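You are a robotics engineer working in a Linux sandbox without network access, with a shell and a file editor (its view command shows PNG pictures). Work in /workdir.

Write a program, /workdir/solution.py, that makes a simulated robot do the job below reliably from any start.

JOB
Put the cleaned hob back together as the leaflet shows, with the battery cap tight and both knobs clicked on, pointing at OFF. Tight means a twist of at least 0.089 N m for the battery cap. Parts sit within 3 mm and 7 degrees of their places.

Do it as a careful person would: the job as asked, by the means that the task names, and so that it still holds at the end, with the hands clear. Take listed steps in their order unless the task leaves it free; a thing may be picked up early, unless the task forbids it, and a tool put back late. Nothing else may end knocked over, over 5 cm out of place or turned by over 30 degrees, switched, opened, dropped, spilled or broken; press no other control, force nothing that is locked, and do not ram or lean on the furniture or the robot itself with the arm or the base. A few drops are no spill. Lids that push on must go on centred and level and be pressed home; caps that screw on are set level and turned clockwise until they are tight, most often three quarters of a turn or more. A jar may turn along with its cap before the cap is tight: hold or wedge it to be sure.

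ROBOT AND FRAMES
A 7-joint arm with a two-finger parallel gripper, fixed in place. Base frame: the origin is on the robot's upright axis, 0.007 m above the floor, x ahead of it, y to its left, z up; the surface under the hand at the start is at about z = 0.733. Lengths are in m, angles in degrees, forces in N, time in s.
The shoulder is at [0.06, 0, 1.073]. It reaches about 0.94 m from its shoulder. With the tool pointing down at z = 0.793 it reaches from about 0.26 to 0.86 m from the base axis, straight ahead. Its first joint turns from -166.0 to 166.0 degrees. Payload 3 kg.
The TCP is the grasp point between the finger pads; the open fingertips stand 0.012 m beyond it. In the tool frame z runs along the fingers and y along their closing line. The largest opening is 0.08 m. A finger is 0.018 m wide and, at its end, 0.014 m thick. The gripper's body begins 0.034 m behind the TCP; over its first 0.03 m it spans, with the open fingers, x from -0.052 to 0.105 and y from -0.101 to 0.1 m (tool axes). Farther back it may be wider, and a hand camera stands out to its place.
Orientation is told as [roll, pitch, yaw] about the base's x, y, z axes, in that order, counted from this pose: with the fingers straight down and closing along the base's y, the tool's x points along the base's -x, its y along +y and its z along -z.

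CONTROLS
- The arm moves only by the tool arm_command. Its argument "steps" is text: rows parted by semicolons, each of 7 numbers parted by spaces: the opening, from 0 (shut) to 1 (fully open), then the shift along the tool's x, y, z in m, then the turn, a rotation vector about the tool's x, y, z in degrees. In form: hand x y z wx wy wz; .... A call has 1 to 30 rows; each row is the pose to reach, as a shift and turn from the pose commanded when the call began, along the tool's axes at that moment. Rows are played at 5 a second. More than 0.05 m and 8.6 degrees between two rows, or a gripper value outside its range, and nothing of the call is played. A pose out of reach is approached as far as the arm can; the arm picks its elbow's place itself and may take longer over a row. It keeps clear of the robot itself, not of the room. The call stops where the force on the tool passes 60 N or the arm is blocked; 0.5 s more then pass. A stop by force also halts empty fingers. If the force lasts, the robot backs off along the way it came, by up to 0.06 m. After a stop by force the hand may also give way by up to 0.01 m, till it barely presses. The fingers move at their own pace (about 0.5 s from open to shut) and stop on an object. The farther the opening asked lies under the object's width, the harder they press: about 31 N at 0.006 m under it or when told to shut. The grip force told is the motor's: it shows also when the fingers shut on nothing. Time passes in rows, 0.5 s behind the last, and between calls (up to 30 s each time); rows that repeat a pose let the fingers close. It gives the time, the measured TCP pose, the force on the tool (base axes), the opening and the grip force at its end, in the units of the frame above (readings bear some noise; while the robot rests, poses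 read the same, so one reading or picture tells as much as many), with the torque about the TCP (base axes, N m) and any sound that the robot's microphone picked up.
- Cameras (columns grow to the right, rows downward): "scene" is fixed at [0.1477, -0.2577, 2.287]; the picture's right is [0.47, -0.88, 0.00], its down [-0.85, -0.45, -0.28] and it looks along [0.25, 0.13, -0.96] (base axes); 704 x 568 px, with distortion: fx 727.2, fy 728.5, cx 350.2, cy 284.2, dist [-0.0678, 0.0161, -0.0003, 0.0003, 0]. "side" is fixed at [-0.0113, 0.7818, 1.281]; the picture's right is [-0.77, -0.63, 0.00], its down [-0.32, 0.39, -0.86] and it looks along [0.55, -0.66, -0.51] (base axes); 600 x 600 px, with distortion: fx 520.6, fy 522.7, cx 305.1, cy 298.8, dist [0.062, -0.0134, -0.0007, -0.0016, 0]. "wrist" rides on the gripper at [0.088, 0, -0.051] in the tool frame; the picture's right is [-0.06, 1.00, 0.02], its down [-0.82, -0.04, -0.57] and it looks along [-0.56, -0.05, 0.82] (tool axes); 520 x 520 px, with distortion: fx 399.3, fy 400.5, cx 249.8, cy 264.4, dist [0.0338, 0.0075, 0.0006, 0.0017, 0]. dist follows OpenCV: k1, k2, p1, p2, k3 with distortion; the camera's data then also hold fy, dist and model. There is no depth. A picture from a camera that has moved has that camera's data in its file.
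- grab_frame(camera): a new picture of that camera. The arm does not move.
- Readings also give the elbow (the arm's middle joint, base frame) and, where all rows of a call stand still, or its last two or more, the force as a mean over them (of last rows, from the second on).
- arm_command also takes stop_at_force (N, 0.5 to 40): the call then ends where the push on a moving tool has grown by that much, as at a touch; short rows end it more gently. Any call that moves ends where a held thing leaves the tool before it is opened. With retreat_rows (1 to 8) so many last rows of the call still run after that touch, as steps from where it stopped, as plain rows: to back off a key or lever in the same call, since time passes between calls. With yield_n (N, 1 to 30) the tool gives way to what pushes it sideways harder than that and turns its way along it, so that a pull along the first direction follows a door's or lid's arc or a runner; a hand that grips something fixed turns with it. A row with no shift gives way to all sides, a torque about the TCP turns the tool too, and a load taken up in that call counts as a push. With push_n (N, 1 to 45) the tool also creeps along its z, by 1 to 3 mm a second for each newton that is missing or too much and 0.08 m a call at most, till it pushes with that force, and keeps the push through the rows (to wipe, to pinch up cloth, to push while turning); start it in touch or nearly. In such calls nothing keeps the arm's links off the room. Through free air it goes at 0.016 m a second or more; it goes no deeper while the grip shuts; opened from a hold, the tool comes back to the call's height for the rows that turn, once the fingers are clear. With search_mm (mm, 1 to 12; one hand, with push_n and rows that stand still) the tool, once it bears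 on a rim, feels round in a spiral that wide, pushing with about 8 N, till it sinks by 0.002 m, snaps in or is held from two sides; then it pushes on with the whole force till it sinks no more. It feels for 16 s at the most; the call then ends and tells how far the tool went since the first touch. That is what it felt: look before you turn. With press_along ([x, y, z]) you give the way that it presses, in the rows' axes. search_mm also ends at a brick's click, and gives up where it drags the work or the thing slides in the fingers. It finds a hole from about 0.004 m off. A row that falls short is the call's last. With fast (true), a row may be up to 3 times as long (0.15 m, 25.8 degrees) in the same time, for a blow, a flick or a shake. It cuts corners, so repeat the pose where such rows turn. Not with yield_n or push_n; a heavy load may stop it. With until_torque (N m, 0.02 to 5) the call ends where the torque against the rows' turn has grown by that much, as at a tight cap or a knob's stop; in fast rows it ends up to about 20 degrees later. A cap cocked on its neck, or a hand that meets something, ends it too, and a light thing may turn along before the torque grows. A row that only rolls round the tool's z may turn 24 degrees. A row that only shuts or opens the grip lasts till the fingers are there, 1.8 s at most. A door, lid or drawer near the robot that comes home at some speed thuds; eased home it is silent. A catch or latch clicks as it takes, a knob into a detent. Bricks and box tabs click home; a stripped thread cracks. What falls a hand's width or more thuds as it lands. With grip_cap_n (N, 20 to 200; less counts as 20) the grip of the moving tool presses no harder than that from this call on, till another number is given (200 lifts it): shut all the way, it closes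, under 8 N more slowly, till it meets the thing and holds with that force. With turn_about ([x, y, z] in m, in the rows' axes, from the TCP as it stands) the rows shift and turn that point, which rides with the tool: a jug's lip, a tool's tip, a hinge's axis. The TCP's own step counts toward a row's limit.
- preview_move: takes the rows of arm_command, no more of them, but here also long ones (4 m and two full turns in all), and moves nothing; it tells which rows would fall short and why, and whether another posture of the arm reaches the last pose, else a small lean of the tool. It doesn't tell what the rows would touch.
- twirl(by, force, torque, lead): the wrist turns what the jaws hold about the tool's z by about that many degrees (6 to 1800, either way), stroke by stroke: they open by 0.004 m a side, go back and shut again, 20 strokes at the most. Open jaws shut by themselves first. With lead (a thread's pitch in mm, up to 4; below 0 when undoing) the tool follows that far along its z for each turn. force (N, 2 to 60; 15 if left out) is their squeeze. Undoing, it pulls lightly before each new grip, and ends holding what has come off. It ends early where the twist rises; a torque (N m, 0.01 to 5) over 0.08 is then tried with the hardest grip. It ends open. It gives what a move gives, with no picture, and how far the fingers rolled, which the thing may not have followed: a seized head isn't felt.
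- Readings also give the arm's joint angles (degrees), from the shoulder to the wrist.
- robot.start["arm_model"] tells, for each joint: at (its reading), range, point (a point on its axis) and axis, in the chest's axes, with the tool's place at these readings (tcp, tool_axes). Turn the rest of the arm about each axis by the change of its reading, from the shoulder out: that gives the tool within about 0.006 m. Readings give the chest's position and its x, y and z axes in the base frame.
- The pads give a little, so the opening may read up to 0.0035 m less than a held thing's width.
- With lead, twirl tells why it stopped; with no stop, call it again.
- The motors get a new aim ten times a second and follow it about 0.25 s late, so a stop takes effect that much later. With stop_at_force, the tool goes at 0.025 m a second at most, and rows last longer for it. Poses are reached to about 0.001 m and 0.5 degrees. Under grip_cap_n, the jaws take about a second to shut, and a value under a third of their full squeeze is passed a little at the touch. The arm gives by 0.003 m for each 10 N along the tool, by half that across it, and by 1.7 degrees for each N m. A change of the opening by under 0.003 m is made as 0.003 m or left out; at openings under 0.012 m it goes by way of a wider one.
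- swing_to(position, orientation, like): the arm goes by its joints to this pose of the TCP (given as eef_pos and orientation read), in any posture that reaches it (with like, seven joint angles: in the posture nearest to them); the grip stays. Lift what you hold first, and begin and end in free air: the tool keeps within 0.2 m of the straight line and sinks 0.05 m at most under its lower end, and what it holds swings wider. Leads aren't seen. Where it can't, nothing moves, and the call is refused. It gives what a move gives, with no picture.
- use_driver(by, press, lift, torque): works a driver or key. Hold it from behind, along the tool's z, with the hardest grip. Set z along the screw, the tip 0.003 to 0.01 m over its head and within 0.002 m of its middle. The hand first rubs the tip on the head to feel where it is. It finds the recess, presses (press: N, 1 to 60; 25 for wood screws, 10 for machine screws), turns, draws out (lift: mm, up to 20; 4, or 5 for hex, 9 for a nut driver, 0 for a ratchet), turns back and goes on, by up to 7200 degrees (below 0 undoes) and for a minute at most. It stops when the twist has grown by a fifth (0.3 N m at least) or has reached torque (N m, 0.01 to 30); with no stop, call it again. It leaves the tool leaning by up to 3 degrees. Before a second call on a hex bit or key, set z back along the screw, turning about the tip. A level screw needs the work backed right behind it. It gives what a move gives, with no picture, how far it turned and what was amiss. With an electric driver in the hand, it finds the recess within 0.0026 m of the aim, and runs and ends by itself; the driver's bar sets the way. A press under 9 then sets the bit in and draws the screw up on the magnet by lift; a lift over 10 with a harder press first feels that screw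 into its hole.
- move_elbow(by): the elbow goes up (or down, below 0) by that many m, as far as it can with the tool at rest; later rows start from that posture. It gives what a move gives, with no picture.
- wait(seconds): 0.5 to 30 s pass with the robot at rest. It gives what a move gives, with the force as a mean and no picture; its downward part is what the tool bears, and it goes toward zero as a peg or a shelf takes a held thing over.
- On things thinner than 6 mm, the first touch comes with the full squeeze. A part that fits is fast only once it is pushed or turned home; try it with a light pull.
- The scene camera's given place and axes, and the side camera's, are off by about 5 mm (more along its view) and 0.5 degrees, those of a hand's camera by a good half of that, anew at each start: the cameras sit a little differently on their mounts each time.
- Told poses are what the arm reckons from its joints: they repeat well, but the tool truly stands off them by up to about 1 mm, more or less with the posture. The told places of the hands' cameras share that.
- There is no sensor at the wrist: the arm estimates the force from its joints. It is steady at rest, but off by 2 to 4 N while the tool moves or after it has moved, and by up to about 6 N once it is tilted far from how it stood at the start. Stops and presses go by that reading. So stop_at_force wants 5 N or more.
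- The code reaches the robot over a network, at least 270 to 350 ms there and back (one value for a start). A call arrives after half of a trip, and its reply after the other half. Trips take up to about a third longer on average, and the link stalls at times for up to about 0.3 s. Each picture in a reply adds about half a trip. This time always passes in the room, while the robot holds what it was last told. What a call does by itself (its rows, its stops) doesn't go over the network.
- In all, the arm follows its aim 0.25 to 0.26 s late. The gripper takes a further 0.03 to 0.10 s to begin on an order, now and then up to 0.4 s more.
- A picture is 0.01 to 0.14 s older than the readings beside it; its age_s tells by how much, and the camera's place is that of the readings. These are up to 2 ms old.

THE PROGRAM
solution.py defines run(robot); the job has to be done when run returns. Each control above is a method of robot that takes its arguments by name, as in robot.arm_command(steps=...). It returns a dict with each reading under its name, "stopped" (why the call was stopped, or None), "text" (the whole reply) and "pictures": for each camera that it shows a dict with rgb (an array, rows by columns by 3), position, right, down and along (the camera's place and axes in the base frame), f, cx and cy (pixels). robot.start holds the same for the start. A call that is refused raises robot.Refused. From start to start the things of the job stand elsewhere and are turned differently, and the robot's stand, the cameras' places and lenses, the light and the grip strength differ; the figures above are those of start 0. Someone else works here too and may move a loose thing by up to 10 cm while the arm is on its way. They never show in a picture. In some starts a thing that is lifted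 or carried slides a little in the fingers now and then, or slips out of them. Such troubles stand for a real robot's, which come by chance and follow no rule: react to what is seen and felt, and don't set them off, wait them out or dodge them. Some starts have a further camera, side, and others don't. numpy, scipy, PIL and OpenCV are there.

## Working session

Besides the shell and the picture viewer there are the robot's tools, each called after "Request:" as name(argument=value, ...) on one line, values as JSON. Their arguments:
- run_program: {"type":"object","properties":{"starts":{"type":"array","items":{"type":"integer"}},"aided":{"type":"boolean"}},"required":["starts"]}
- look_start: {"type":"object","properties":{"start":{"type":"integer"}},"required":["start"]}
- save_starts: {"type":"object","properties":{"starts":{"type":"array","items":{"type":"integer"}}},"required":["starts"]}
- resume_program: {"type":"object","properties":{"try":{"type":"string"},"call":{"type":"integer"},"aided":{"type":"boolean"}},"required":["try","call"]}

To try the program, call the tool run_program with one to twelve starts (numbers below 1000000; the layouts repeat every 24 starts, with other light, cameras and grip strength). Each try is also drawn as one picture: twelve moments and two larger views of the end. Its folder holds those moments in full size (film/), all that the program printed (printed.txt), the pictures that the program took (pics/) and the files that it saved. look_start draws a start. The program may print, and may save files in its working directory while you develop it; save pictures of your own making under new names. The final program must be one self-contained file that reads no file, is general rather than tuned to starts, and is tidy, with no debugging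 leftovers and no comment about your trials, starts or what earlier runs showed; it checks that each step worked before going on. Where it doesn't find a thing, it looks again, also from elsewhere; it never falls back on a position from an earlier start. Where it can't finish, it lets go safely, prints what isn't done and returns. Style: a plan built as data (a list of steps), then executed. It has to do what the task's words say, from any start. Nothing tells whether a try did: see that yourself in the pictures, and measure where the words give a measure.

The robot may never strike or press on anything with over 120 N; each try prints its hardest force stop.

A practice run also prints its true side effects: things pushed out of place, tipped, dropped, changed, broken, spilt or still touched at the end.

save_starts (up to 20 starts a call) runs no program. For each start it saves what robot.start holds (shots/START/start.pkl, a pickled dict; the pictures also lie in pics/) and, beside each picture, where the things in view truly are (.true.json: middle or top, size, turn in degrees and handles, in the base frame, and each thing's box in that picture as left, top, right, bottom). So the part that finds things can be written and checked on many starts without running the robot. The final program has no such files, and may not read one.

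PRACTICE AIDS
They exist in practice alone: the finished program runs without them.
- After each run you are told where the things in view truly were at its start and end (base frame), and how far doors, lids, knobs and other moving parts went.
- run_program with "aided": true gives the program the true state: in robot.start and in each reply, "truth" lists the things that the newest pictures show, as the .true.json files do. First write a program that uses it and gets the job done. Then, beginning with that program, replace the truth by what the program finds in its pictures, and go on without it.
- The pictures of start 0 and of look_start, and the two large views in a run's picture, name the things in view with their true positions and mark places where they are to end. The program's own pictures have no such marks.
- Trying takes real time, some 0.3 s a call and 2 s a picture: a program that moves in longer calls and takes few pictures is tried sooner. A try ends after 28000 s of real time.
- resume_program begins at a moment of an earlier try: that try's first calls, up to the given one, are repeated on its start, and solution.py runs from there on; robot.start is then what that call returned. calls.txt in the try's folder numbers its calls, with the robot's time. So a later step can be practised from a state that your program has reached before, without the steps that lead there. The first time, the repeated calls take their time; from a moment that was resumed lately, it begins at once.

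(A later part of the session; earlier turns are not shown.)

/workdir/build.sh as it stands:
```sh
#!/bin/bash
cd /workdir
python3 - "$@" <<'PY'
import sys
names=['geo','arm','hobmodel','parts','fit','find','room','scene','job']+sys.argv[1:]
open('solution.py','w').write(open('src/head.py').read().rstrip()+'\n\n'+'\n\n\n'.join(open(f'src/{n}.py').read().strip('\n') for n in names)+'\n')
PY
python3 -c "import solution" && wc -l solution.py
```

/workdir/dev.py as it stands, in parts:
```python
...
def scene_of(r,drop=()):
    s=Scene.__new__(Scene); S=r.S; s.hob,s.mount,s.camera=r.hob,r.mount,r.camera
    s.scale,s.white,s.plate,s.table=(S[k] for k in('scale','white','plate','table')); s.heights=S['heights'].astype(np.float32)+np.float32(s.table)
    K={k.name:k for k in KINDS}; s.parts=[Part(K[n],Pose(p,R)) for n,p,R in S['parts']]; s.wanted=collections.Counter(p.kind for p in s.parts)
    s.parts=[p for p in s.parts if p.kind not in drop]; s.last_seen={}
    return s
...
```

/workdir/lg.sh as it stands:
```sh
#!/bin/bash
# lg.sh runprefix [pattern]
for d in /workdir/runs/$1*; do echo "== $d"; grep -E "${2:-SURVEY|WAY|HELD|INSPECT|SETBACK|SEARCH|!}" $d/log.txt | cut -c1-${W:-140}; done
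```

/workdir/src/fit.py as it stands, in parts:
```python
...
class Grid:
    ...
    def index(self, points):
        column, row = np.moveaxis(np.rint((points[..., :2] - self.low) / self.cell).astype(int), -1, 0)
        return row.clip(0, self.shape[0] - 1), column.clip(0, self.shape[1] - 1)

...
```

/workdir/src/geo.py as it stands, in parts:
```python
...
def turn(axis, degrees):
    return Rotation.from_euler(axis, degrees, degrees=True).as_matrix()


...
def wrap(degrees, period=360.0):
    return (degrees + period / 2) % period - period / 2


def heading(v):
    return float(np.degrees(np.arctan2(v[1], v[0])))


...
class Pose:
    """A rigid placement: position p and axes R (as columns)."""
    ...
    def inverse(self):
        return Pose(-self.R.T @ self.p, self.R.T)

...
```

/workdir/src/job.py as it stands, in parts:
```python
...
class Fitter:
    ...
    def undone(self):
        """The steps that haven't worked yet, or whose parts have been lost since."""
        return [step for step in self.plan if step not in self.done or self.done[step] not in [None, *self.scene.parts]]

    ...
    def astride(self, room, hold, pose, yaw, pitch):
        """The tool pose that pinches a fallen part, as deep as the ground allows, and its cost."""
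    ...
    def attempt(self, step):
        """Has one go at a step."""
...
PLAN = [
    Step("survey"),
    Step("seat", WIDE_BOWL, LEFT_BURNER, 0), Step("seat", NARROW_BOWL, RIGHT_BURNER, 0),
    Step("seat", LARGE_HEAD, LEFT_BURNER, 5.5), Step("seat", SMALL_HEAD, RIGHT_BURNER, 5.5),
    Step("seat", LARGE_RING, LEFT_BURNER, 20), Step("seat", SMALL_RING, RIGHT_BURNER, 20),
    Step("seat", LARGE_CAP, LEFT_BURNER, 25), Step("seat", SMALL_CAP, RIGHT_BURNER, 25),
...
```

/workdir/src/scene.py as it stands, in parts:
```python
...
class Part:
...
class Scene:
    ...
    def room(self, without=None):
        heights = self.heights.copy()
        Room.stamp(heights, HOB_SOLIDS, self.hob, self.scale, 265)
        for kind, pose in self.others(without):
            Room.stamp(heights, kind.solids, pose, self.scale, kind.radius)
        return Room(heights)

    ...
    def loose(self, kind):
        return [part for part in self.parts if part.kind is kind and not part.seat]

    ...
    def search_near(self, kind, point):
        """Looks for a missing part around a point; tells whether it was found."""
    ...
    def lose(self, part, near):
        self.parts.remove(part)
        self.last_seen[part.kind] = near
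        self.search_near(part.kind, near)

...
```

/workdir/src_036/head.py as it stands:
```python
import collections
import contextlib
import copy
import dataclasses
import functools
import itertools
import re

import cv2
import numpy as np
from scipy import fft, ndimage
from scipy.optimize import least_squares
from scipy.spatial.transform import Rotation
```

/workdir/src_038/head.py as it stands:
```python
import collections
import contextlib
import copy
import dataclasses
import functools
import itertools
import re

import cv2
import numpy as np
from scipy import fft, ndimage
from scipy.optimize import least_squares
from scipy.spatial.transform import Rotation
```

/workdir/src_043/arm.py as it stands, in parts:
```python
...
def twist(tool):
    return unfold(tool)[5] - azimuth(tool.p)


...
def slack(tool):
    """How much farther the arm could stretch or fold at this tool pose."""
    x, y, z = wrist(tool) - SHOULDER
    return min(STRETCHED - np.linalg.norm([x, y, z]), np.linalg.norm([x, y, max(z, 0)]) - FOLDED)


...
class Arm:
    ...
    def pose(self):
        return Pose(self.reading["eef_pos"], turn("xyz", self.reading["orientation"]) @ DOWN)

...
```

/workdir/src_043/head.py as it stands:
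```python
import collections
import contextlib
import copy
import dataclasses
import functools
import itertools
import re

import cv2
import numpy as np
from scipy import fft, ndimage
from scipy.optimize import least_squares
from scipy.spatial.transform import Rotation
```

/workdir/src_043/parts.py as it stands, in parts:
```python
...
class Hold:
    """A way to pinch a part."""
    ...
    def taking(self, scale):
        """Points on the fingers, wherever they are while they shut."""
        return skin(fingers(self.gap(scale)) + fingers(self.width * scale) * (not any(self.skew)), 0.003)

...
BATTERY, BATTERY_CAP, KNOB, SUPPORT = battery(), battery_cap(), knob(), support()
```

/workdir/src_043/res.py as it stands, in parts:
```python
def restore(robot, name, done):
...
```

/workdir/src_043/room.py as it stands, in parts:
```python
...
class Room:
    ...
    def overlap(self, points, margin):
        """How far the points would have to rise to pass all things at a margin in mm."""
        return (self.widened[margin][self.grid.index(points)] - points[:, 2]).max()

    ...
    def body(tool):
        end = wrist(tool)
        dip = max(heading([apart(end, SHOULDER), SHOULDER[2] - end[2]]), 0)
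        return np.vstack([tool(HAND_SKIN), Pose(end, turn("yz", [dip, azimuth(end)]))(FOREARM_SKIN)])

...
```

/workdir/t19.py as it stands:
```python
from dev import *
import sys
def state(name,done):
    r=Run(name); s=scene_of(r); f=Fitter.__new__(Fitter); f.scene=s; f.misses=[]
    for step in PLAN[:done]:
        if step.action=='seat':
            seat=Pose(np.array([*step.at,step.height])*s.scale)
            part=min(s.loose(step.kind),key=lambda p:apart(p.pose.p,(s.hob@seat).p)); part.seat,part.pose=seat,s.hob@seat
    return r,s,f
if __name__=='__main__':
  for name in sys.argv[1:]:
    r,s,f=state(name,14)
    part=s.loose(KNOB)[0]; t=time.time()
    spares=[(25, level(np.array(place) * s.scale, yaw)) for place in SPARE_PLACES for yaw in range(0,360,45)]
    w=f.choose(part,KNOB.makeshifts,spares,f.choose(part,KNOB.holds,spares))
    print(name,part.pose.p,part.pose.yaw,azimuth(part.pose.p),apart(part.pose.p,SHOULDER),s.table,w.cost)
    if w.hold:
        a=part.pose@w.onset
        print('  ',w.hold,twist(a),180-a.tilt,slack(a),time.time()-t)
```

```bash
cd /workdir && cat > t31.py <<'EOF'
from t19 import *
r,s,f=state('044_start216',9); s.berths=[(a.pose.p+b.pose.p)/2 for a,b in itertools.combinations_with_replacement(scene_of(r).parts,2)]
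s.parts=[p for p in s.parts if p.kind is not BATTERY and not (p.kind is SUPPORT)]
P=Pose(*pickle.load(open('bat.pkl','rb')))
cases=[P]+[s.hob@Pose(np.array(c)*s.scale,turn('yz',[90,a]))@Pose(-BATTERY.middle*s.scale) for c,a in (((227,-40,-63),90),((0,-152,-63),0),((235,30,-63),70))]
print('hob',s.hob.p,s.hob.yaw,s.scale,s.table)
for p in cases:
    part=Part(BATTERY,p); s.parts.append(part); room=s.room(part); kind=BATTERY
    print((s.hob.inverse()(p(kind.middle*s.scale))/s.scale).round(), p(kind.middle*s.scale).round(3), round(wrap(heading(p.R[:,2])-s.hob.yaw)))
    edges, lie = (kind.edges - kind.middle) @ part.pose.R.T, heading(part.pose.R[:, 2])
    out=[]
    for by, pitch, back in itertools.product(range(0, 360, 15), (0, 15, 25, 32, 40, 50), (0, 4, 7, 10)):
        width = 2 * np.abs(edges @ turn("z", lie + by)[:, 1]).max()
        hold = Hold(width, kind.height / 2, 4, at=(-back, 0), slop=width,cost=abs(wrap(by, 180)) / 3 + 0.3 * pitch + 0.7 * back ** 2)
        tool,c=f.astride(room,hold,part.pose,lie+by,pitch)
        out.append((round(c),by,pitch,back,round(room.overlap(tool(hold.taking(s.scale)),0)*1e3,1),round(room.overlap(room.body(tool),0)*1e3,1),round(slack(tool),3),round(twist(tool)),(s.hob.inverse()(tool.p)/s.scale).round()))
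    out.sort(key=lambda o:o[0])
    for o in out[:5]: print('   ',o)
    s.parts.remove(part)
EOF
python3 t31.py
```

```text
hob [ 0.4659 -0.0423  0.7993] -79.98591069315046 0.0009435740659398262 0.7332775119026532
[231. -38. -63.] [ 0.468 -0.263  0.74 ] 88
    (1000, 180, 0, 0, np.float64(61.2), np.float64(27.8), np.float64(0.19), 221, array([231., -38., -52.]))
    (1004, 180, 15, 0, np.float64(62.7), np.float64(22.2), np.float64(0.152), 221, array([231., -38., -52.]))
    (1005, 165, 0, 0, np.float64(61.2), np.float64(27.8), np.float64(0.19), 206, array([231., -38., -52.]))
    (1005, 195, 0, 0, np.float64(61.2), np.float64(19.7), np.float64(0.19), -124, array([231., -38., -52.]))
    (1008, 180, 25, 0, np.float64(62.6), np.float64(29.2), np.float64(0.132), 221, array([231., -38., -51.]))
[227. -40. -63.] [ 0.466 -0.26   0.74 ] 90
    (1000, 180, 0, 0, np.float64(60.9), np.float64(27.4), np.float64(0.186), 223, array([227., -40., -52.]))
    (1004, 180, 15, 0, np.float64(62.3), np.float64(22.9), np.float64(0.15), 223, array([227., -40., -51.]))
    (1005, 165, 0, 0, np.float64(65.4), np.float64(27.4), np.float64(0.186), 208, array([227., -40., -52.]))
    (1005, 195, 0, 0, np.float64(65.4), np.float64(19.4), np.float64(0.186), -122, array([227., -40., -52.]))
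    (1008, 180, 25, 0, np.float64(62.3), np.float64(28.8), np.float64(0.13), 223, array([227., -40., -50.]))
[  -0. -152.  -63.] [ 0.325 -0.067  0.74 ] 0
    (1000, 0, 0, 0, np.float64(60.9), np.float64(26.2), np.float64(-0.023), -66, array([  -0., -152.,  -52.]))
    (1000, 180, 0, 0, np.float64(60.9), np.float64(26.2), np.float64(-0.023), 114, array([  -0., -152.,  -52.]))
    (1004, 180, 15, 0, np.float64(62.3), np.float64(26.9), np.float64(-0.039), 114, array([   0., -152.,  -51.]))
    (1005, 15, 0, 0, np.float64(72.2), np.float64(26.2), np.float64(-0.023), -51, array([  -0., -152.,  -52.]))
    (1005, 165, 0, 0, np.float64(72.2), np.float64(26.2), np.float64(-0.023), 99, array([  -0., -152.,  -52.]))
[235.  30. -63.] [ 0.532 -0.256  0.74 ] 70
    (1000, 180, 0, 0, np.float64(60.9), np.float64(32.3), np.float64(0.241), 198, array([235.,  30., -52.]))
    (1004, 180, 15, 0, np.float64(62.3), np.float64(58.1), np.float64(0.193), 198, array([235.,  30., -51.]))
    (1005, 195, 0, 0, np.float64(60.9), np.float64(32.3), np.float64(0.241), 213, array([235.,  30., -52.]))
    (1008, 180, 25, 0, np.float64(62.3), np.float64(62.6), np.float64(0.166), 198, array([235.,  30., -50.]))
    (1010, 180, 32, 0, np.float64(61.8), np.float64(66.0), np.float64(0.15), 198, array([235.,  30., -50.]))
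```

```bash
cd /workdir && sed -i 's/    for o in out\[:5\]: print.*/    for o in [o for o in out if o[1] in (90,270) and o[2] in (25,40)]: print("   ",*o)/; s/^for p in cases:/for p in cases[:1]:/' t31.py && python3 t31.py; grep -n "def fingers" -A8 src/*.py; grep -n "^HAND" -A8 src/arm.py; grep -n "def facing" -A6 src/*.py; cat src/hobmodel.py
```

```text
hob [ 0.4659 -0.0423  0.7993] -79.98591069315046 0.0009435740659398262 0.7332775119026532
[231. -38. -63.] [ 0.468 -0.263  0.74 ] 88
    1114 270 40 0 53.5 -20.9 0.199 -49 [232. -38. -49.]
    1128 270 40 4 57.4 -20.9 0.202 -49 [228. -38. -49.]
    1140 270 25 0 56.3 -21.8 0.244 -49 [231. -38. -51.]
    1159 270 40 7 59.3 -20.9 0.204 -49 [225. -38. -49.]
    1195 270 40 10 61.2 -20.9 0.206 -50 [222. -38. -49.]
    2192 270 25 4 58.8 8.7 0.246 -49 [227. -38. -51.]
    2215 270 25 7 60.1 8.7 0.248 -49 [224. -38. -51.]
    2250 270 25 10 61.4 8.7 0.249 -50 [221. -38. -51.]
    2330 90 25 0 50.3 30.1 0.14 131 [231. -38. -51.]
    2335 90 40 0 50.8 46.8 0.123 131 [230. -38. -49.]
    2342 90 25 4 45.8 29.2 0.143 131 [235. -38. -51.]
    2346 90 40 4 47.3 46.8 0.124 131 [234. -38. -49.]
    2365 90 25 7 39.9 29.2 0.144 132 [238. -38. -51.]
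    2369 90 40 7 43.7 46.8 0.126 132 [237. -38. -49.]
    2400 90 25 10 34.9 29.2 0.146 132 [241. -38. -51.]
    2405 90 40 10 42.6 46.8 0.127 132 [240. -38. -49.]
src/arm.py:77:def fingers(gap):
src/arm.py-78-    """The fingers as boxes in the tool frame."""
src/arm.py-79-    pieces = ((0.009, 0.0135, -0.007, 0.012), (0.01, 0.021, -0.014, -0.007), (0.011, 0.027, -0.036, -0.014))
src/arm.py-80-    return [box((-half, half), (side * gap / 2, side * (gap / 2 + thick)), z)
src/arm.py-81-            for half, thick, *z in pieces for side in (-1, 1)]
src/arm.py-82-
src/arm.py-83-
src/arm.py-84-class Setback(Exception):
src/arm.py-85-    """Something didn't go as it should."""
8:HAND = [box(*spans) / 1000 for spans in (
9-    ((-20, 20), (-102, 102), (-100, -34)), ((-52, -28), (-17, 17), (-83, -45)), ((75, 114), (-20, 20), (-78, -42)),
10-    ((30, 85), (-20, 20), (-95, -65)), ((-62, 44), (-62, 44), (-160, -100)))]
11-
12-
13-def azimuth(p):
14-    return heading(np.asarray(p) - SHOULDER)
15-
16-
src/arm.py:21:def facing(yaw, pitch=0.0, roll=0.0):
src/arm.py-22-    """Tool axes; a pitch above 0 raises the camera's side of the hand."""
src/arm.py-23-    return turn("z", yaw) @ turn("x", roll) @ turn("y", pitch) @ DOWN
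src/arm.py-24-
src/arm.py-25-
src/arm.py-26-def unfold(tool):
src/arm.py-27-    """A tool pose as position, lean and yaw, with the yaw on the wrist's own branch."""
--
src/collect.py:224:def facing(yaw, pitch=0.0, roll=0.0):
src/collect.py-225-    """Tool axes; a pitch above 0 raises the camera's side of the hand."""
src/collect.py-226-    return turn("z", yaw) @ turn("x", roll) @ turn("y", pitch) @ DOWN
src/collect.py-227-
src/collect.py-228-
src/collect.py-229-def unfold(tool):
src/collect.py-230-    """A tool pose as position, lean and yaw, with the yaw on the wrist's own branch."""
# ---------------------------------------------------------------- the hob, in mm at full size

USUAL_PLATE_HEIGHT = 0.81
BODY = Block((-220, -145, -70), (220, 145, 0))
LEFT_BURNER, RIGHT_BURNER = (-105, 40), (105, 40)
LEFT_SPINDLE, RIGHT_SPINDLE = (-105, -108), (105, -108)
BATTERY_TUBE = (0, -108)
SPARE_PLACES = [(-168, -100, 0), (168, -100, 0)]
LEG = 84.5
SOCKETS = [(x + i * LEG, y + j * LEG) for x, y in (LEFT_BURNER, RIGHT_BURNER) for i in (-1, 1) for j in (-1, 1)]
HOB_MARKS = ([Tube(9.3, 0, 4.8, 5.8, at) for at in SOCKETS] + [Tube(10.8, 0, 12, 0, BATTERY_TUBE)]
             + [Tube(2.85, 0, 14, 0, at) for at in (LEFT_SPINDLE, RIGHT_SPINDLE)]
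             + [Tube(8.5, 5, 18, 0, at) for at in (LEFT_BURNER, RIGHT_BURNER)])
HOB_SOLIDS = [BODY, *HOB_MARKS, Tube(38.5, 0, 5, 0, LEFT_BURNER), Tube(30.5, 0, 5, 0, RIGHT_BURNER),
              Tube(3, 0, 27, 0, (-105, 6)), Tube(3, 0, 27, 0, (105, 14))]
```

```bash
cd /workdir && sed -i 's/at=(-back, 0), slop=width,/at=(back, 0), slop=width,/' src/job.py && ./build.sh dbg && time python3 t30.py; cat src/x1.py src/res.py src/x4.py
```

```text
1990 solution.py
[230. -62. -63.] 128 ((10, 0), 49, 32) 2
[227. -64. -63.] 174 ((10, 0), 49, 15) 2
[-227.   16.  -63.] 187 ((10, 0), 49, 32) 2
[ 36. 152. -63.] 190 ((10, 0), 49, 32) 2
[-76. 152. -63.] 190 ((10, 0), 49, 32) 2
[ -24. -152.  -63.] 1000 None 2
[227.   7. -63.] 110 ((7, 0), 51, 32) 2
_bo = Fitter.bring_over
_X = {'n': collections.Counter(), 'rng': np.random.default_rng(3)}
def _bring(self, place):
    arm, grip, rng = self.arm, self.grip, _X['rng']; key = len(self.done)
    if grip.kind.small or _X['n'][key] >= 1: return _bo(self, place)
    over = grip.tool_for(place).shifted((grip.entry + 0.035) * UP)
    route = self.scene.room(grip.part).route(arm.aim, over, arm.opening, grip.hull())
    out = [(np.abs(self.scene.hob.inverse()((t @ grip.held).p)[:2]) / self.scene.scale - [220, 145]).max() for t in route]
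    k = int(np.abs(np.array(out) - rng.uniform(-30, 40)).argmin()) + 1; _X['n'][key] += 1
    self.go(*route[:k], step=0.03)
    _log('TOPPLE', grip.kind.name, k, len(route), round(out[k - 1]))
    arm.gap = min(arm.opening + 0.012, FULL_GAP); arm.play([arm.aim] * 2); arm.grip(0)
    raise Setback('dropped on purpose: left the tool ' + grip.kind.name)
Fitter.bring_over = _bring
def run(robot):
    name, a, b = ('039_start203', 1, 3) if robot.start['t'] < 700 else ('039_start199', 17, 20)
    f = restore(robot, name, a)
    if '203' in name:
        f.scene.lose(f.scene.loose(WIDE_BOWL)[0], np.array([.57, -.16, .8]))
    try:
        while f.undone() and PLAN.index(f.undone()[0]) < b and max(f.attempts.values(), default=0) < 6: f.attempt(f.undone()[0])
    except Impasse as e: print(e)
    print(len(f.done))
def restore(robot, name, done):
    S = _pk.load(open(f'/workdir/runs/{name}/survey.pkl', 'rb'))
    f = Fitter(robot, PLAN); s = f.scene
    s.hob, s.mount, s.camera = (Pose(*S[k]) for k in ('hob', 'mount', 'camera'))
    s.scale, s.white, s.plate, s.table = (S[k] for k in ('scale', 'white', 'plate', 'table'))
    s.heights = S['heights'].astype(np.float32) + np.float32(s.table)
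    K = {k.name: k for k in s.wanted}
    s.parts = [Part(K[n], Pose(p, R)) for n, p, R in S['parts']]
    s.berths = [(a.pose.p + b.pose.p) / 2 for a, b in itertools.combinations_with_replacement(s.parts, 2)]
    for step in PLAN[:done]:
        if step.action == 'seat':
            seat = Pose(np.array([*step.at, step.height]) * s.scale)
            part = min((p for p in s.parts if p.kind is step.kind and not p.seat), key=lambda p: apart(p.pose.p, (s.hob @ seat).p))
            part.seat, part.pose = seat, s.hob @ seat
        f.done[step] = part if step.kind else None
    return f
def which(robot, prefix):
    import glob, json
    return min((d.split('/')[-2] for d in glob.glob(f'/workdir/runs/{prefix}*/survey.pkl')), key=lambda n: np.linalg.norm(np.subtract(json.load(open(f'/workdir/runs/{n}/pics/000_scene.json'))['position'], robot.start['pictures']['scene']['position'])))
_bo = Fitter.bring_over
_X = {'rng': None, 'seen': set()}
def _bring(self, place):
    arm, grip = self.arm, self.grip
    if _X['rng'] is None: _X['rng'] = np.random.default_rng(int(abs(self.scene.mount.p[0]) * 1e7))
    rng = _X['rng']; key = len(self.done)
    p = {'battery': .8, 'battery cap': .9, 'knob': .6, 'pan support': .35}.get(grip.kind.name, .2)
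    if key in _X['seen'] or (_X['seen'].add(key) or rng.random() > p): return _bo(self, place)
    over = grip.tool_for(place).shifted((grip.entry + 0.035) * UP)
    route = self.scene.room(grip.part).route(arm.aim, over, arm.opening, grip.hull())
    k = int(rng.random() * len(route)) + 1
    self.go(*route[:k], step=0.03)
    tilt = rng.random() * 40 * (grip.kind.radius < 40)
    tilted = Pose(arm.aim.p + 0.01 * UP, arm.aim.R @ turn('y', tilt))
    if tilt and 180 - tilted.tilt < 50 and self.scene.room(grip.part).cost(tilted, grip.hull()) < 30: arm.move(tilted)
    _log('TOPPLE', grip.kind.name, k, len(route), round(180 - arm.aim.tilt), self.scene.hob.inverse()(arm.aim.p) * 1e3)
    arm.gap = min(arm.opening + 0.012, FULL_GAP); arm.play([arm.aim] * 2); arm.grip(0)
    raise Setback('dropped on purpose: left the tool ' + grip.kind.name)
Fitter.bring_over = _bring
real	0m13.675s
user	0m13.764s
sys	0m0.112s
```

```bash
cd /workdir && grep -n "at=(back" src/job.py; W=170 ./lg.sh 044_start216 'TOPPLE|SEARCH|MAKEROOM|CLEARING|SETBACK' | head -30; ./ca.sh runs/044_start216 468 480 | cut -c1-160
```

```text
148:            hold = Hold(width, kind.height / 2, 4, at=(back, 0), slop=width,
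== /workdir/runs/044_start216
[170] SEARCH search_near large flame ring [([641.0, 379.0, 733.0], 0)] cpu 6
[170] SETBACK in pinch the large flame ring is no longer where it was
[276] TOPPLE battery 11 22 21 [216.5 -66.1  74.6]
[278] SETBACK in carry dropped on purpose: left the tool battery
[294] SEARCH search_near battery [] cpu 25
[306] SEARCH search_seat battery [] cpu 1
[356] SEARCH search_near battery [] cpu 25
[368] SEARCH search_near battery [] cpu 27
[380] SEARCH search_near battery [] cpu 29
[380] SEARCH search_near battery [] cpu 2
[380] SEARCH search_all battery [] cpu 330
[392] SEARCH search_seat battery [] cpu 1
[443] SEARCH search_near battery [([445.0, -267.0, 741.0], 93)] cpu 7
[443] SEARCH search_all battery [([445.0, -267.0, 741.0], 93)] cpu 16
[443] CLEARING [583.1 316.3 733.3] 0.13350655414622908
[474] SEARCH search_near pan support [([364.0, 266.0, 733.0], 0), ([582.0, 317.0, 733.0], 0)] cpu 75
[474] MAKEROOM battery True
[474] CLEARING [ 575.8 -392.9  733.3] 0.15606408939919525
[474] MAKEROOM battery False
[487] SEARCH search_near battery [([445.0, -267.0, 742.0], 93)] cpu 8
[487] SETBACK in pinch the hand can't get at the battery
[489] CLEARING [ 575.8 -392.9  733.3] 0.15606408939919525
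[489] MAKEROOM battery False
[501] SEARCH search_near battery [([446.0, -267.0, 742.0], 93)] cpu 8
[501] SETBACK in pinch the hand can't get at the battery
[503] CLEARING [ 575.8 -392.9  733.3] 0.15606408939919525
[503] MAKEROOM battery False
[515] SEARCH search_near battery [([445.0, -267.0, 742.0], 93)] cpu 8
[515] SETBACK in pinch the hand can't get at the batteryTraceback (most recent call last):
  File "<stdin>", line 2, in <module>
IndexError: list index out of range
```

```bash
cd /workdir && cat src/scene.py
```

```text
# ---------------------------------------------------------------- what the robot knows

FREE_HEIGHT = 1.11
HOB_LOOKS = ((0, 25, 0.28), (-80, 12, 0.25), (0, -12, 0.24), (85, 12, 0.25), (170, 20, 0.25))
WITH_MOUNT = [15, 15, 15, 0, 0, 3, 4, 4, 4, 6, 0.5, 0.5, 0.5]


@dataclasses.dataclass(eq=False)
class Part:
    kind: Kind
    pose: Pose
    seat: Pose = None       # its place in the hob's frame, once it is there

    @property
    def fallen(self):
        return self.kind.small and self.pose.tilt > 50


class Scene:
    """Looks with the wrist camera, and keeps where the hob, the parts and all else are."""

    def __init__(self, arm, kinds):
        self.arm, self.wanted = arm, collections.Counter(kinds)
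        self.mount, self.parts, self.last_seen = Pose(), [], {}
        self.hob, self.hob_lost = None, False
        self.camera = arm.pose.inverse() @ self.look().told

    def look(self):
        view = View(self.arm.call("grab_frame", camera="wrist")["pictures"]["wrist"], self.mount)
        return view.behind(*map(self.arm.pose, fingers(self.arm.opening)))

    def from_tool(self, view):
        """The view with its camera told in the tool frame."""
        view = copy.copy(view)
        view.pose = self.camera @ self.mount
        return view

    def station(self, point, axes, distance=0.0):
        """The tool pose that has the camera look at a point from a distance."""
        return Pose(point - axes @ self.camera([0, 0, distance]), axes)

    def near_stations(self, shift):
        return [self.station(around(a, 0.36, 1.22), facing(a, 24)) for a in np.linspace(-50, 85, 6) + shift]

    def far_stations(self, shift):
        return [self.station(around(a, 0.77, 1.22), facing(a + 180, 38))
                for a in azimuth(self.hob.p) + np.linspace(-60, 60, 13) + shift]

    def rise(self):
        """Takes the hand up into free air, upright and at an easy distance."""
        arm, here = self.arm, self.arm.aim
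        if here.p[2] < FREE_HEIGHT - 0.005:
            radius = apart(here.p, SHOULDER)
            free = Pose(around(azimuth(here.p), np.clip(radius, 0.33, 0.62), FREE_HEIGHT), facing(unfold(here)[5]))
            if not arm.move(*[here.at_height(max(here.p[2], 1.0))] * (radius > 0.62), free) and arm.aim.p[2] < 1.0:
                raise Setback("the hand doesn't get clear")

    def tour(self, stations):
        """Pictures from tool poses that lie high over everything."""
        self.arm.gap = FULL_GAP
        self.rise()
        views = []
        for station in stations:
            self.arm.swing(station)
            views.append(self.look())
        return views

    def locate_hob(self, shift=0):
        """Finds the hob and calibrates the camera on it; gives the views from afar."""
        views = self.tour(self.near_stations(shift))
        rough = find_hob(views) or (self.hob and (self.hob, self.scale))
        if not rough:
            raise Setback("the hob is not in sight")
        close, middle = [], rough[0].p
        self.arm.swing(Pose(middle, facing(azimuth(middle))).at_height(FREE_HEIGHT))
        for turned, pitch, distance in HOB_LOOKS:
            self.arm.move(within_reach(self.station(middle, facing(azimuth(middle) + turned, pitch), distance)))
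            close.append(self.look())
        found = fit(close, [self.bare_marks()], *rough, WITH_MOUNT, search=25, mount=self.mount)
        found = fit(close + views, [self.bare_marks()], found.pose, found.scale, WITH_MOUNT, mount=found.mount)
        if found.support < 0.7:
            raise Setback("the hob can't be made out")
        self.hob, self.scale, self.mount, self.hob_lost = found.pose, found.scale, found.mount, False
        self.plate, self.table = (self.hob.p[2] + z * self.scale for z in BODY.z[::-1])
        self.white = usual_colour(close, self.hob, self.scale, box(range(-200, 201, 50), (-130, -70, 0, 90), (0,)))
        return views

    def survey(self, shift):
        """Finds the hob, the parts and what else stands about."""
        views = self.locate_hob(shift) + self.tour(self.far_stations(shift))
        self.add_upright(views, *TABLE_AREA, self.table)
        self.map_the_rest(self.around_hob(views))
        self.berths = [(a.pose.p + b.pose.p) / 2 for a, b in itertools.combinations_with_replacement(self.parts, 2)]

    def around_hob(self, views):
        return [view.behind(self.hob(box(*BODY.corners.T) * self.scale)) for view in views]

    def map_the_rest(self, views):
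        points = raised_points(views, self.table)
        for part in self.parts:
            points = points[squared(points[:, :2] - part.pose.p[:2]) > ((part.kind.radius + 15) * self.scale) ** 2]
        points = np.vstack([points, leaflet_points(points, self.table)])
        self.heights = np.full(Room.grid.shape, self.table, np.float32)
        np.maximum.at(self.heights, Room.grid.index(points), points[:, 2])
        self.heights = cv2.morphologyEx(self.heights, cv2.MORPH_CLOSE, np.ones((7, 7)))

    def where(self, part):
        return self.hob @ part.seat if part.seat else part.pose

    def others(self, without=None):
        return [(part.kind, self.where(part)) for part in self.parts if part is not without]

    def stack(self, at):
        """The parts that sit at a place on the hob, given in mm, from the lowest up."""
        there = [part for part in self.parts if part.seat and apart(part.seat.p / self.scale, at) < 10]
        return sorted(there, key=lambda part: part.seat.p[2])

    def room(self, without=None):
        heights = self.heights.copy()
        Room.stamp(heights, HOB_SOLIDS, self.hob, self.scale, 265)
        for kind, pose in self.others(without):
            Room.stamp(heights, kind.solids, pose, self.scale, kind.radius)
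        return Room(heights)

    def clearing(self):
        """An open place within easy reach, where or between where parts have lain, and its radius."""
        bare = ndimage.distance_transform_edt(self.room().widened[0] < self.table + 0.001) * Room.grid.cell
        return max(((spot, min(bare[Room.grid.index(spot)], 0.16)) for spot in self.berths),
                   key=lambda pair: pair[1] - 3 * (apart(pair[0], SHOULDER) - 0.58) ** 2)

    def screened(self, views, without=None, hob_solids=HOB_SOLIDS):
        """The views, told what stands in them."""
        screens = [(hob_solids, self.hob)] + [(kind.solids, pose) for kind, pose in self.others(without)]
        return [view.past(screens) for view in views]

    def missing(self):
        return self.wanted - collections.Counter(part.kind for part in self.parts)

    def loose(self, kind):
        return [part for part in self.parts if part.kind is kind and not part.seat]

    def add_upright(self, views, low, high, floor):
        """Takes note of the missing parts that the views show standing at this height."""
        views = self.around_hob(views) if floor < self.plate else views
        finder = Finder(views, low, high, floor, self.scale, self.white)
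        found = [(result, kind) for kind in self.missing() for result in finder.find(kind)]
        for result, kind in sorted(found, key=lambda pair: -pair[0].support):
            if self.missing()[kind] and all(apart(part.pose.p, result.pose.p) > 0.015 for part in self.parts):
                self.parts.append(Part(kind, result.pose))

    def find_fallen(self, views, kind, near):
        """The pose of a part that lies anyhow near a point, if the views show one."""
        taken = [part.pose(part.kind.middle * self.scale) for part in self.parts
                 if part.kind.colour == kind.colour or not part.seat]
        heights = np.arange(self.table, self.plate + 0.06, 0.004)
        room = self.room()

        def rests(pose):
            points = pose(kind.edges * self.scale)
            over_plate = (np.abs(self.hob.inverse()(points)[:, :2]) < BODY.corners[1, :2] * self.scale - 0.004).all()
            floor = self.plate if over_plate else self.table
            in_clutter = self.heights[Room.grid.index(points.mean(0))] > self.table + 0.01
            return points[:, 2].min() > floor - 0.003 and room.overlap(points, 4) > -0.0035 and not in_clutter

        candidates = askew_candidates(views, kind, np.r_[near[:2], self.plate], heights, self.scale) if views else []
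        views = [view.past([([BODY], self.hob)]) for view in views]
        found = find_askew(views, kind, candidates, self.scale, self.white, taken, rests)
        return found.pose if found else None

    def look_around(self, point):
        """Pictures of a spot from four sides, as near as the arm gets."""
        room, point = self.room(), np.r_[point[:2], self.plate - 0.02]
        stations = [self.station(point, facing(azimuth(point) + turned, pitch), distance) for distance in (0.28, 0.38)
                    for pitch in (12, 25, 52) for turned in range(-90, 181, 30)]
        stations = [tool for tool in stations if room.cost(tool, np.vstack(fingers(FULL_GAP))) < 3]
        eyes = np.array([(tool @ self.camera).p for tool in stations]).reshape(-1, 3) - point
        wanted = circle(0.11, 0.26, 4) @ turn("z", -azimuth(point))
        chosen = {stations[squared(eyes - eye).argmin()] for eye in wanted if stations}
        views = []
        for station in sorted(chosen, key=twist):
            if views:
                self.arm.move(*room.route(self.arm.aim, station, FULL_GAP))
            else:
                self.approach(station)
            views.append(self.look())
        return views

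    def approach(self, goal):
        """Takes the empty hand through free air to a pose; tells whether it arrived."""
        self.arm.gap = FULL_GAP
        self.rise()
        self.arm.swing(Pose(around(azimuth(goal.p), np.clip(apart(goal.p, SHOULDER), 0.45, 0.62), FREE_HEIGHT), goal.R))
        return self.arm.move(*self.room().route(self.arm.aim, goal, FULL_GAP))

    def search_near(self, kind, point):
        """Looks for a missing part around a point; tells whether it was found."""
        views, count = self.look_around(point), self.missing()[kind]
        for centre in [point, *(point + circle(0.15, 0, 6 * kind.small))]:
            pose = self.find_fallen(views, kind, centre)
            if pose and apart(pose.p, point) > 0.06:
                pose = self.find_fallen(self.look_around(pose.p), kind, pose.p)
            if pose:
                self.parts.append(Part(kind, self.settled(pose)))
                break
        for floor in (self.table, self.plate):
            self.add_upright(views, point - 0.2, point + 0.2, floor)
        return self.missing()[kind] < count

    def search_seat(self, kind, seat):
        """Looks whether a missing part has dropped into its seat."""
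        views = self.screened(self.look_around(seat.p))
        pose = turned_to_mark(views, kind, seat, self.scale)
        found = best_fit(views, kind.layers, pose, self.scale, [2, 2, 2, 3, 3, 3], 6)
        if found.support > 0.65 and found.pose.p[2] > seat.p[2] - 0.0025:
            self.parts.append(Part(kind, found.pose))

    def search_all(self, kind, shift):
        """Looks for a missing part all over the table, first where it was last seen."""
        views = self.tour(self.near_stations(shift) + self.far_stations(shift)[::-1])
        self.add_upright(views, *TABLE_AREA, self.table)
        patches = self.hob(box(np.arange(-0.72, 0.73, 0.12), np.arange(-0.12, 0.49, 0.12), (0,)))
        patches = sorted(patches, key=lambda patch: apart(patch, self.last_seen.get(kind, self.hob.p)))
        for patch in patches if kind.small else patches[:9]:
            near = showing(views, patch)[:4]
            if not self.missing()[kind]:
                return
            pose = len(near) > 1 and self.find_fallen(near, kind, patch)
            if pose and self.search_near(kind, pose(kind.middle * self.scale)):
                return

    def lose(self, part, near):
        self.parts.remove(part)
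        self.last_seen[part.kind] = near
        self.search_near(part.kind, near)

    def settled(self, pose):
        """The pose made level, if it stands on the table or the plate."""
        for floor in (self.table, self.plate):
            if pose.tilt < 5 and abs(pose.p[2] - floor) < 0.0025:
                return level([*pose.p[:2], floor], pose.yaw)
        return pose

    def measure(self, part, views, spread, search=0):
        """Corrects a part's pose by the views; tells whether it is there."""
        spread = [*spread[:5], spread[5] * bool(part.kind.period or part.pose.tilt > 10)]
        best = best_fit(self.screened(views, part), part.kind.layers, part.pose, self.scale, spread, search)
        there = best.support > 0.45 and best.latest > 0.35
        if there:
            part.pose = best.pose
        return there

    def overturned(self, part, views):
        """Whether the views show a part to be the other way up than it was taken to be."""
        kind, views = part.kind, self.screened(views, part)
        this, other = (relief(views, kind, pose, self.scale) for pose in (part.pose, kind.flipped(part.pose, self.scale)))
        return other > this

    def confirm(self, parts, views):
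        """Looks anew for the first of these parts that isn't where the views should show it."""
        for part in parts:
            found = best_fit(self.screened(views, part), part.kind.plain_layers, self.where(part), self.scale, [2, 2])
            if found.points > 40 and found.support < 0.3:
                self.lose(part, found.pose.p)
                raise Setback(f"the {part.kind.name} has been moved")

    def neighbours(self, part):
        return [other for other in self.parts if other is not part and not other.seat
                and apart(other.pose.p, part.pose.p) < (200 + other.kind.radius) * self.scale]

    def bare_marks(self):
        return [mark for mark in HOB_MARKS if not self.stack(mark.at)]

    def track_hob(self, views):
        """Follows the hob, which stands loose."""
        views = self.screened(views, hob_solids=[])
        found = fit(views, [self.bare_marks()], self.hob.at_height(self.plate), self.scale, [1.5, 1.5, 0.7, 0, 0, 0.3])
        if found.points > 30 and found.support > 0.5 + 8 / found.points:
            self.hob = found.pose
        elif found.points > 120 and found.support < 0.35:
            self.hob_lost = True
            raise Setback("the hob has moved")
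```

```bash
cd /workdir && cat ca.sh; cat > src/x1.py <<'EOF'
def run(robot):
    f = restore(robot, '044_start216', 9)
    s = f.scene
    moved = min(s.loose(SUPPORT), key=lambda p: p.pose.p[1])
    s.parts.remove(s.loose(BATTERY)[0])
    s.lose(moved, np.array([.583, .316, .8]))
    s.search_near(BATTERY, np.array([.44, -.26, .8]))
    try:
        while f.undone() and PLAN.index(f.undone()[0]) < 10 and max(f.attempts.values(), default=0) < 7: f.attempt(f.undone()[0])
    except Impasse as e: print(e)
    print(len(f.done))
EOF
./build.sh dbg res x1; sed -n 470,478p runs/044_start216/calls.txt | cut -c1-140
```

```text
#!/bin/bash
python3 - "$@" <<'P'
import sys,re,glob
d=glob.glob('/workdir/runs/'+sys.argv[1])[0]; a=list(map(int,sys.argv[2:]))
for l in open(d+'/log.txt'):
    n=int(l[1:l.index(']')])
    if any(a[i]<=n<=a[i+1] for i in range(0,len(a),2)) and not re.search(r"\['stops so far[^']*'\]|track_hob",l):
        l=re.sub(r' J \[.*','',l.rstrip()).replace('arm_command','').replace(',','').replace("'",'').replace('stop_at_force','saf'); print(re.sub(' +',' ',l)[:130])
P
2024 solution.py
470 1126.6 s arm_command
471 1126.9 s grab_frame
472 1132.4 s arm_command
473 1135.6 s arm_command
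474 1135.9 s grab_frame
475 1167.8 s arm_command
476 1173.8 s swing_to
477 1176.4 s swing_to
478 1178.8 s arm_command
```

Request:
resume_program(try="044_start216", call=474)

```text
start 216: the program ran to its end; ended at 1693 s after 207 calls; force stops 0; side effects: none; picture: runs/045_start216/film.png
truly, at the start (base frame, m): demonstration hob middle [0.466, -0.042, 0.779], turned -80.0 degrees; wide-holed drip bowl middle [0.595, 0.273, 0.74], turned -55.0 degrees; large burner head middle [0.803, 0.366, 0.742], turned 24.0 degrees; large flame ring middle [0.594, 0.41, 0.739], turned 96.0 degrees; large burner cap middle [0.667, -0.604, 0.74], turned 71.0 degrees; pan support middle [0.364, 0.266, 0.761], turned -87.0 degrees; narrow-holed drip bowl middle [0.594, -0.41, 0.74], turned -70.0 degrees; small burner head middle [0.758, -0.34, 0.742], turned 58.0 degrees; small flame ring middle [0.708, 0.136, 0.739], turned 131.0 degrees; small burner cap middle [0.761, -0.406, 0.74], turned -43.0 degrees; pan support middle [0.392, -0.379, 0.761], turned -87.0 degrees; spark battery middle [0.375, -0.53, 0.757], turned 95.0 degrees; gas knob middle [0.308, 0.47, 0.746], turned -35.0 degrees; gas knob middle [0.495, 0.45, 0.746], turned -23.0 degrees; battery cap middle [0.489, -0.537, 0.745], turned 7.0 degrees
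truly, at the end (base frame, m): demonstration hob middle [0.466, -0.042, 0.779], turned -80.0 degrees; wide-holed drip bowl middle [0.487, 0.062, 0.806], turned -81.0 degrees; large burner head middle [0.486, 0.061, 0.814], turned -78.0 degrees; large flame ring middle [0.487, 0.06, 0.824], turned 31.0 degrees; large burner cap middle [0.487, 0.06, 0.831], turned 8.0 degrees; pan support middle [0.364, 0.266, 0.761], turned -87.0 degrees; narrow-holed drip bowl middle [0.521, -0.133, 0.806], turned -50.0 degrees; small burner head middle [0.52, -0.133, 0.814], turned -81.0 degrees; small flame ring middle [0.521, -0.132, 0.824], turned 96.0 degrees; small burner cap middle [0.52, -0.132, 0.831], turned -19.0 degrees; pan support middle [0.583, 0.316, 0.761], turned 0.0 degrees; spark battery middle [0.366, -0.06, 0.795], turned 56.0 degrees; gas knob middle [0.308, 0.47, 0.746], turned -35.0 degrees; gas knob middle [0.495, 0.45, 0.746], turned -23.0 degrees; battery cap middle [0.489, -0.537, 0.745], turned 7.0 degrees
Setback: the battery is no longer where it was.
Setback: the battery is no longer where it was.
Setback: the arm stopped: stopped in row 8: the held thing left the tool; the commanded pose is now the measured one.
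10
```

```bash
cd /workdir && W=190 ./lg.sh 045_start216 'WAY|SEARCH|MAKEROOM|CLEARING|SETBACK|INSPECT' | head -40
```

```text
== /workdir/runs/045_start216
[14] SEARCH search_near pan support [([364.0, 266.0, 733.0], 0), ([582.0, 317.0, 733.0], 0)] cpu 73
[27] SEARCH search_near battery [([446.0, -267.0, 742.0], 96)] cpu 4
[27] WAY none battery [ 445.8 -266.7  742.3] 96
[27] CLEARING [ 575.8 -392.9  733.3] 0.15606408939919525
[27] WAY battery [ 445.8 -266.7  742.3] cost 113 width 50 lean 25>25 twist -47->1 slack 237 cpu 1.8 [403.   32.8 -58.1] 
[43] SEARCH search_near battery [([446.0, -267.0, 743.0], 96)] cpu 4
[43] SETBACK in pinch the battery is no longer where it was
[45] WAY none battery [ 446.1 -266.7  743.2] 96
[45] CLEARING [ 575.8 -392.9  733.3] 0.15606408939919525
[45] WAY battery [ 446.1 -266.7  743.2] cost 143 width 50 lean 25>25 twist -48->1 slack 237 cpu 1.8 [402.9  32.7 -57.7] 
[61] SEARCH search_near battery [([445.0, -265.0, 737.0], 84)] cpu 4
[61] SETBACK in pinch the battery is no longer where it was
[63] WAY none battery [ 445.1 -265.4  736.8] 84
[63] CLEARING [ 575.8 -392.9  733.3] 0.15606408939919525
[63] WAY battery [ 445.1 -265.4  736.8] cost 208 width 50 lean 32>32 twist -49->-1 slack 218 cpu 1.8 [402.3  32.1 -63.1] 
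[93] SEARCH search_near battery [([560.0, -411.0, 740.0], 90)] cpu 4
[93] MAKEROOM battery True
[93] WAY battery [ 559.6 -411.4  740.2] cost 31 width 14 lean 40>50 twist 87->89 slack 119 cpu 0.3 [ 168. -100.    0.] 
[105] SETBACK in carry the arm stopped: stopped in row 8: the held thing left the tool; the commanded pose is now the measured one
[122] SEARCH search_near battery [([497.0, -360.0, 740.0], 90)] cpu 4
[122] WAY none battery [ 496.6 -360.4  740. ] 90
[122] CLEARING [ 382.9 -454.8  733.3] 0.12121056059601408
[122] WAY battery [ 496.6 -360.4  740. ] cost 9 width 14 lean 0>0 twist 93->50 slack 228 cpu 1.8 [ 409.1 -186.1  -63.1] 
[152] SEARCH search_near battery [([360.0, -455.0, 740.0], 90)] cpu 4
[152] MAKEROOM battery True
[152] WAY battery [ 359.6 -454.7  740.3] cost 31 width 14 lean 40>50 twist 49->118 slack 124 cpu 0.3 [ 168. -100.    0.] 
[184] SEARCH search_near battery [([401.0, -214.0, 799.0], 0)] cpu 4
[184] WAY battery [ 400.6 -214.   799.3] cost 6 width 14 lean 10>10 twist 42->46 slack 134 cpu 0.7 [   0. -108.  -12.] 
[207] INSPECT battery True [-0.1 -0.4 -0.1] [-0.3 -0.1  0. ]
```

```bash
cd /workdir && cp -r src src_045 && ./build.sh && cat t23.py && nproc && free -g | head -2
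```

```text
1920 solution.py
from t19 import *
from multiprocessing import Pool
K={k.name:k for k in KINDS}
def one(a):
    d,n,k,x,y,z,t=a
    kind=K[k]; r,s,f=state(d[5:],[st.kind for st in PLAN].index(kind)); s.parts=[p for p in s.parts if p.kind is not kind]
    c=np.array([x,y,z],float)/1e3; p=s.find_fallen(last(r,int(n),4),kind,c)
    if not p or abs(p.tilt-int(t))>6 or np.linalg.norm(p.p-c)>.004: print(d[5:]+':'+n,k,'was',t,'now',p and (round(p.tilt),((p.p-c)*1e3).round()),flush=True)
J=[]
for d in sorted(glob.glob('runs/03[678]*')):
    if not os.path.exists(d+'/survey.pkl'): continue
    L=open(d+'/log.txt').read()
    J+=[(d,*a) for a in re.findall(r'\[(\d+)\] SEARCH search_near ([\w -]+) \[\(\[([^\]]*?), ([^\]]*?), ([^\]]*?)\], (\d+)\)\] ',L) if 'support' not in a[1]][:12]
print(len(J),flush=True)
with Pool(3) as p: p.map(one,J,1)
2
               total        used        free      shared  buff/cache   available
Mem:               3           0           3           0           0           3
```

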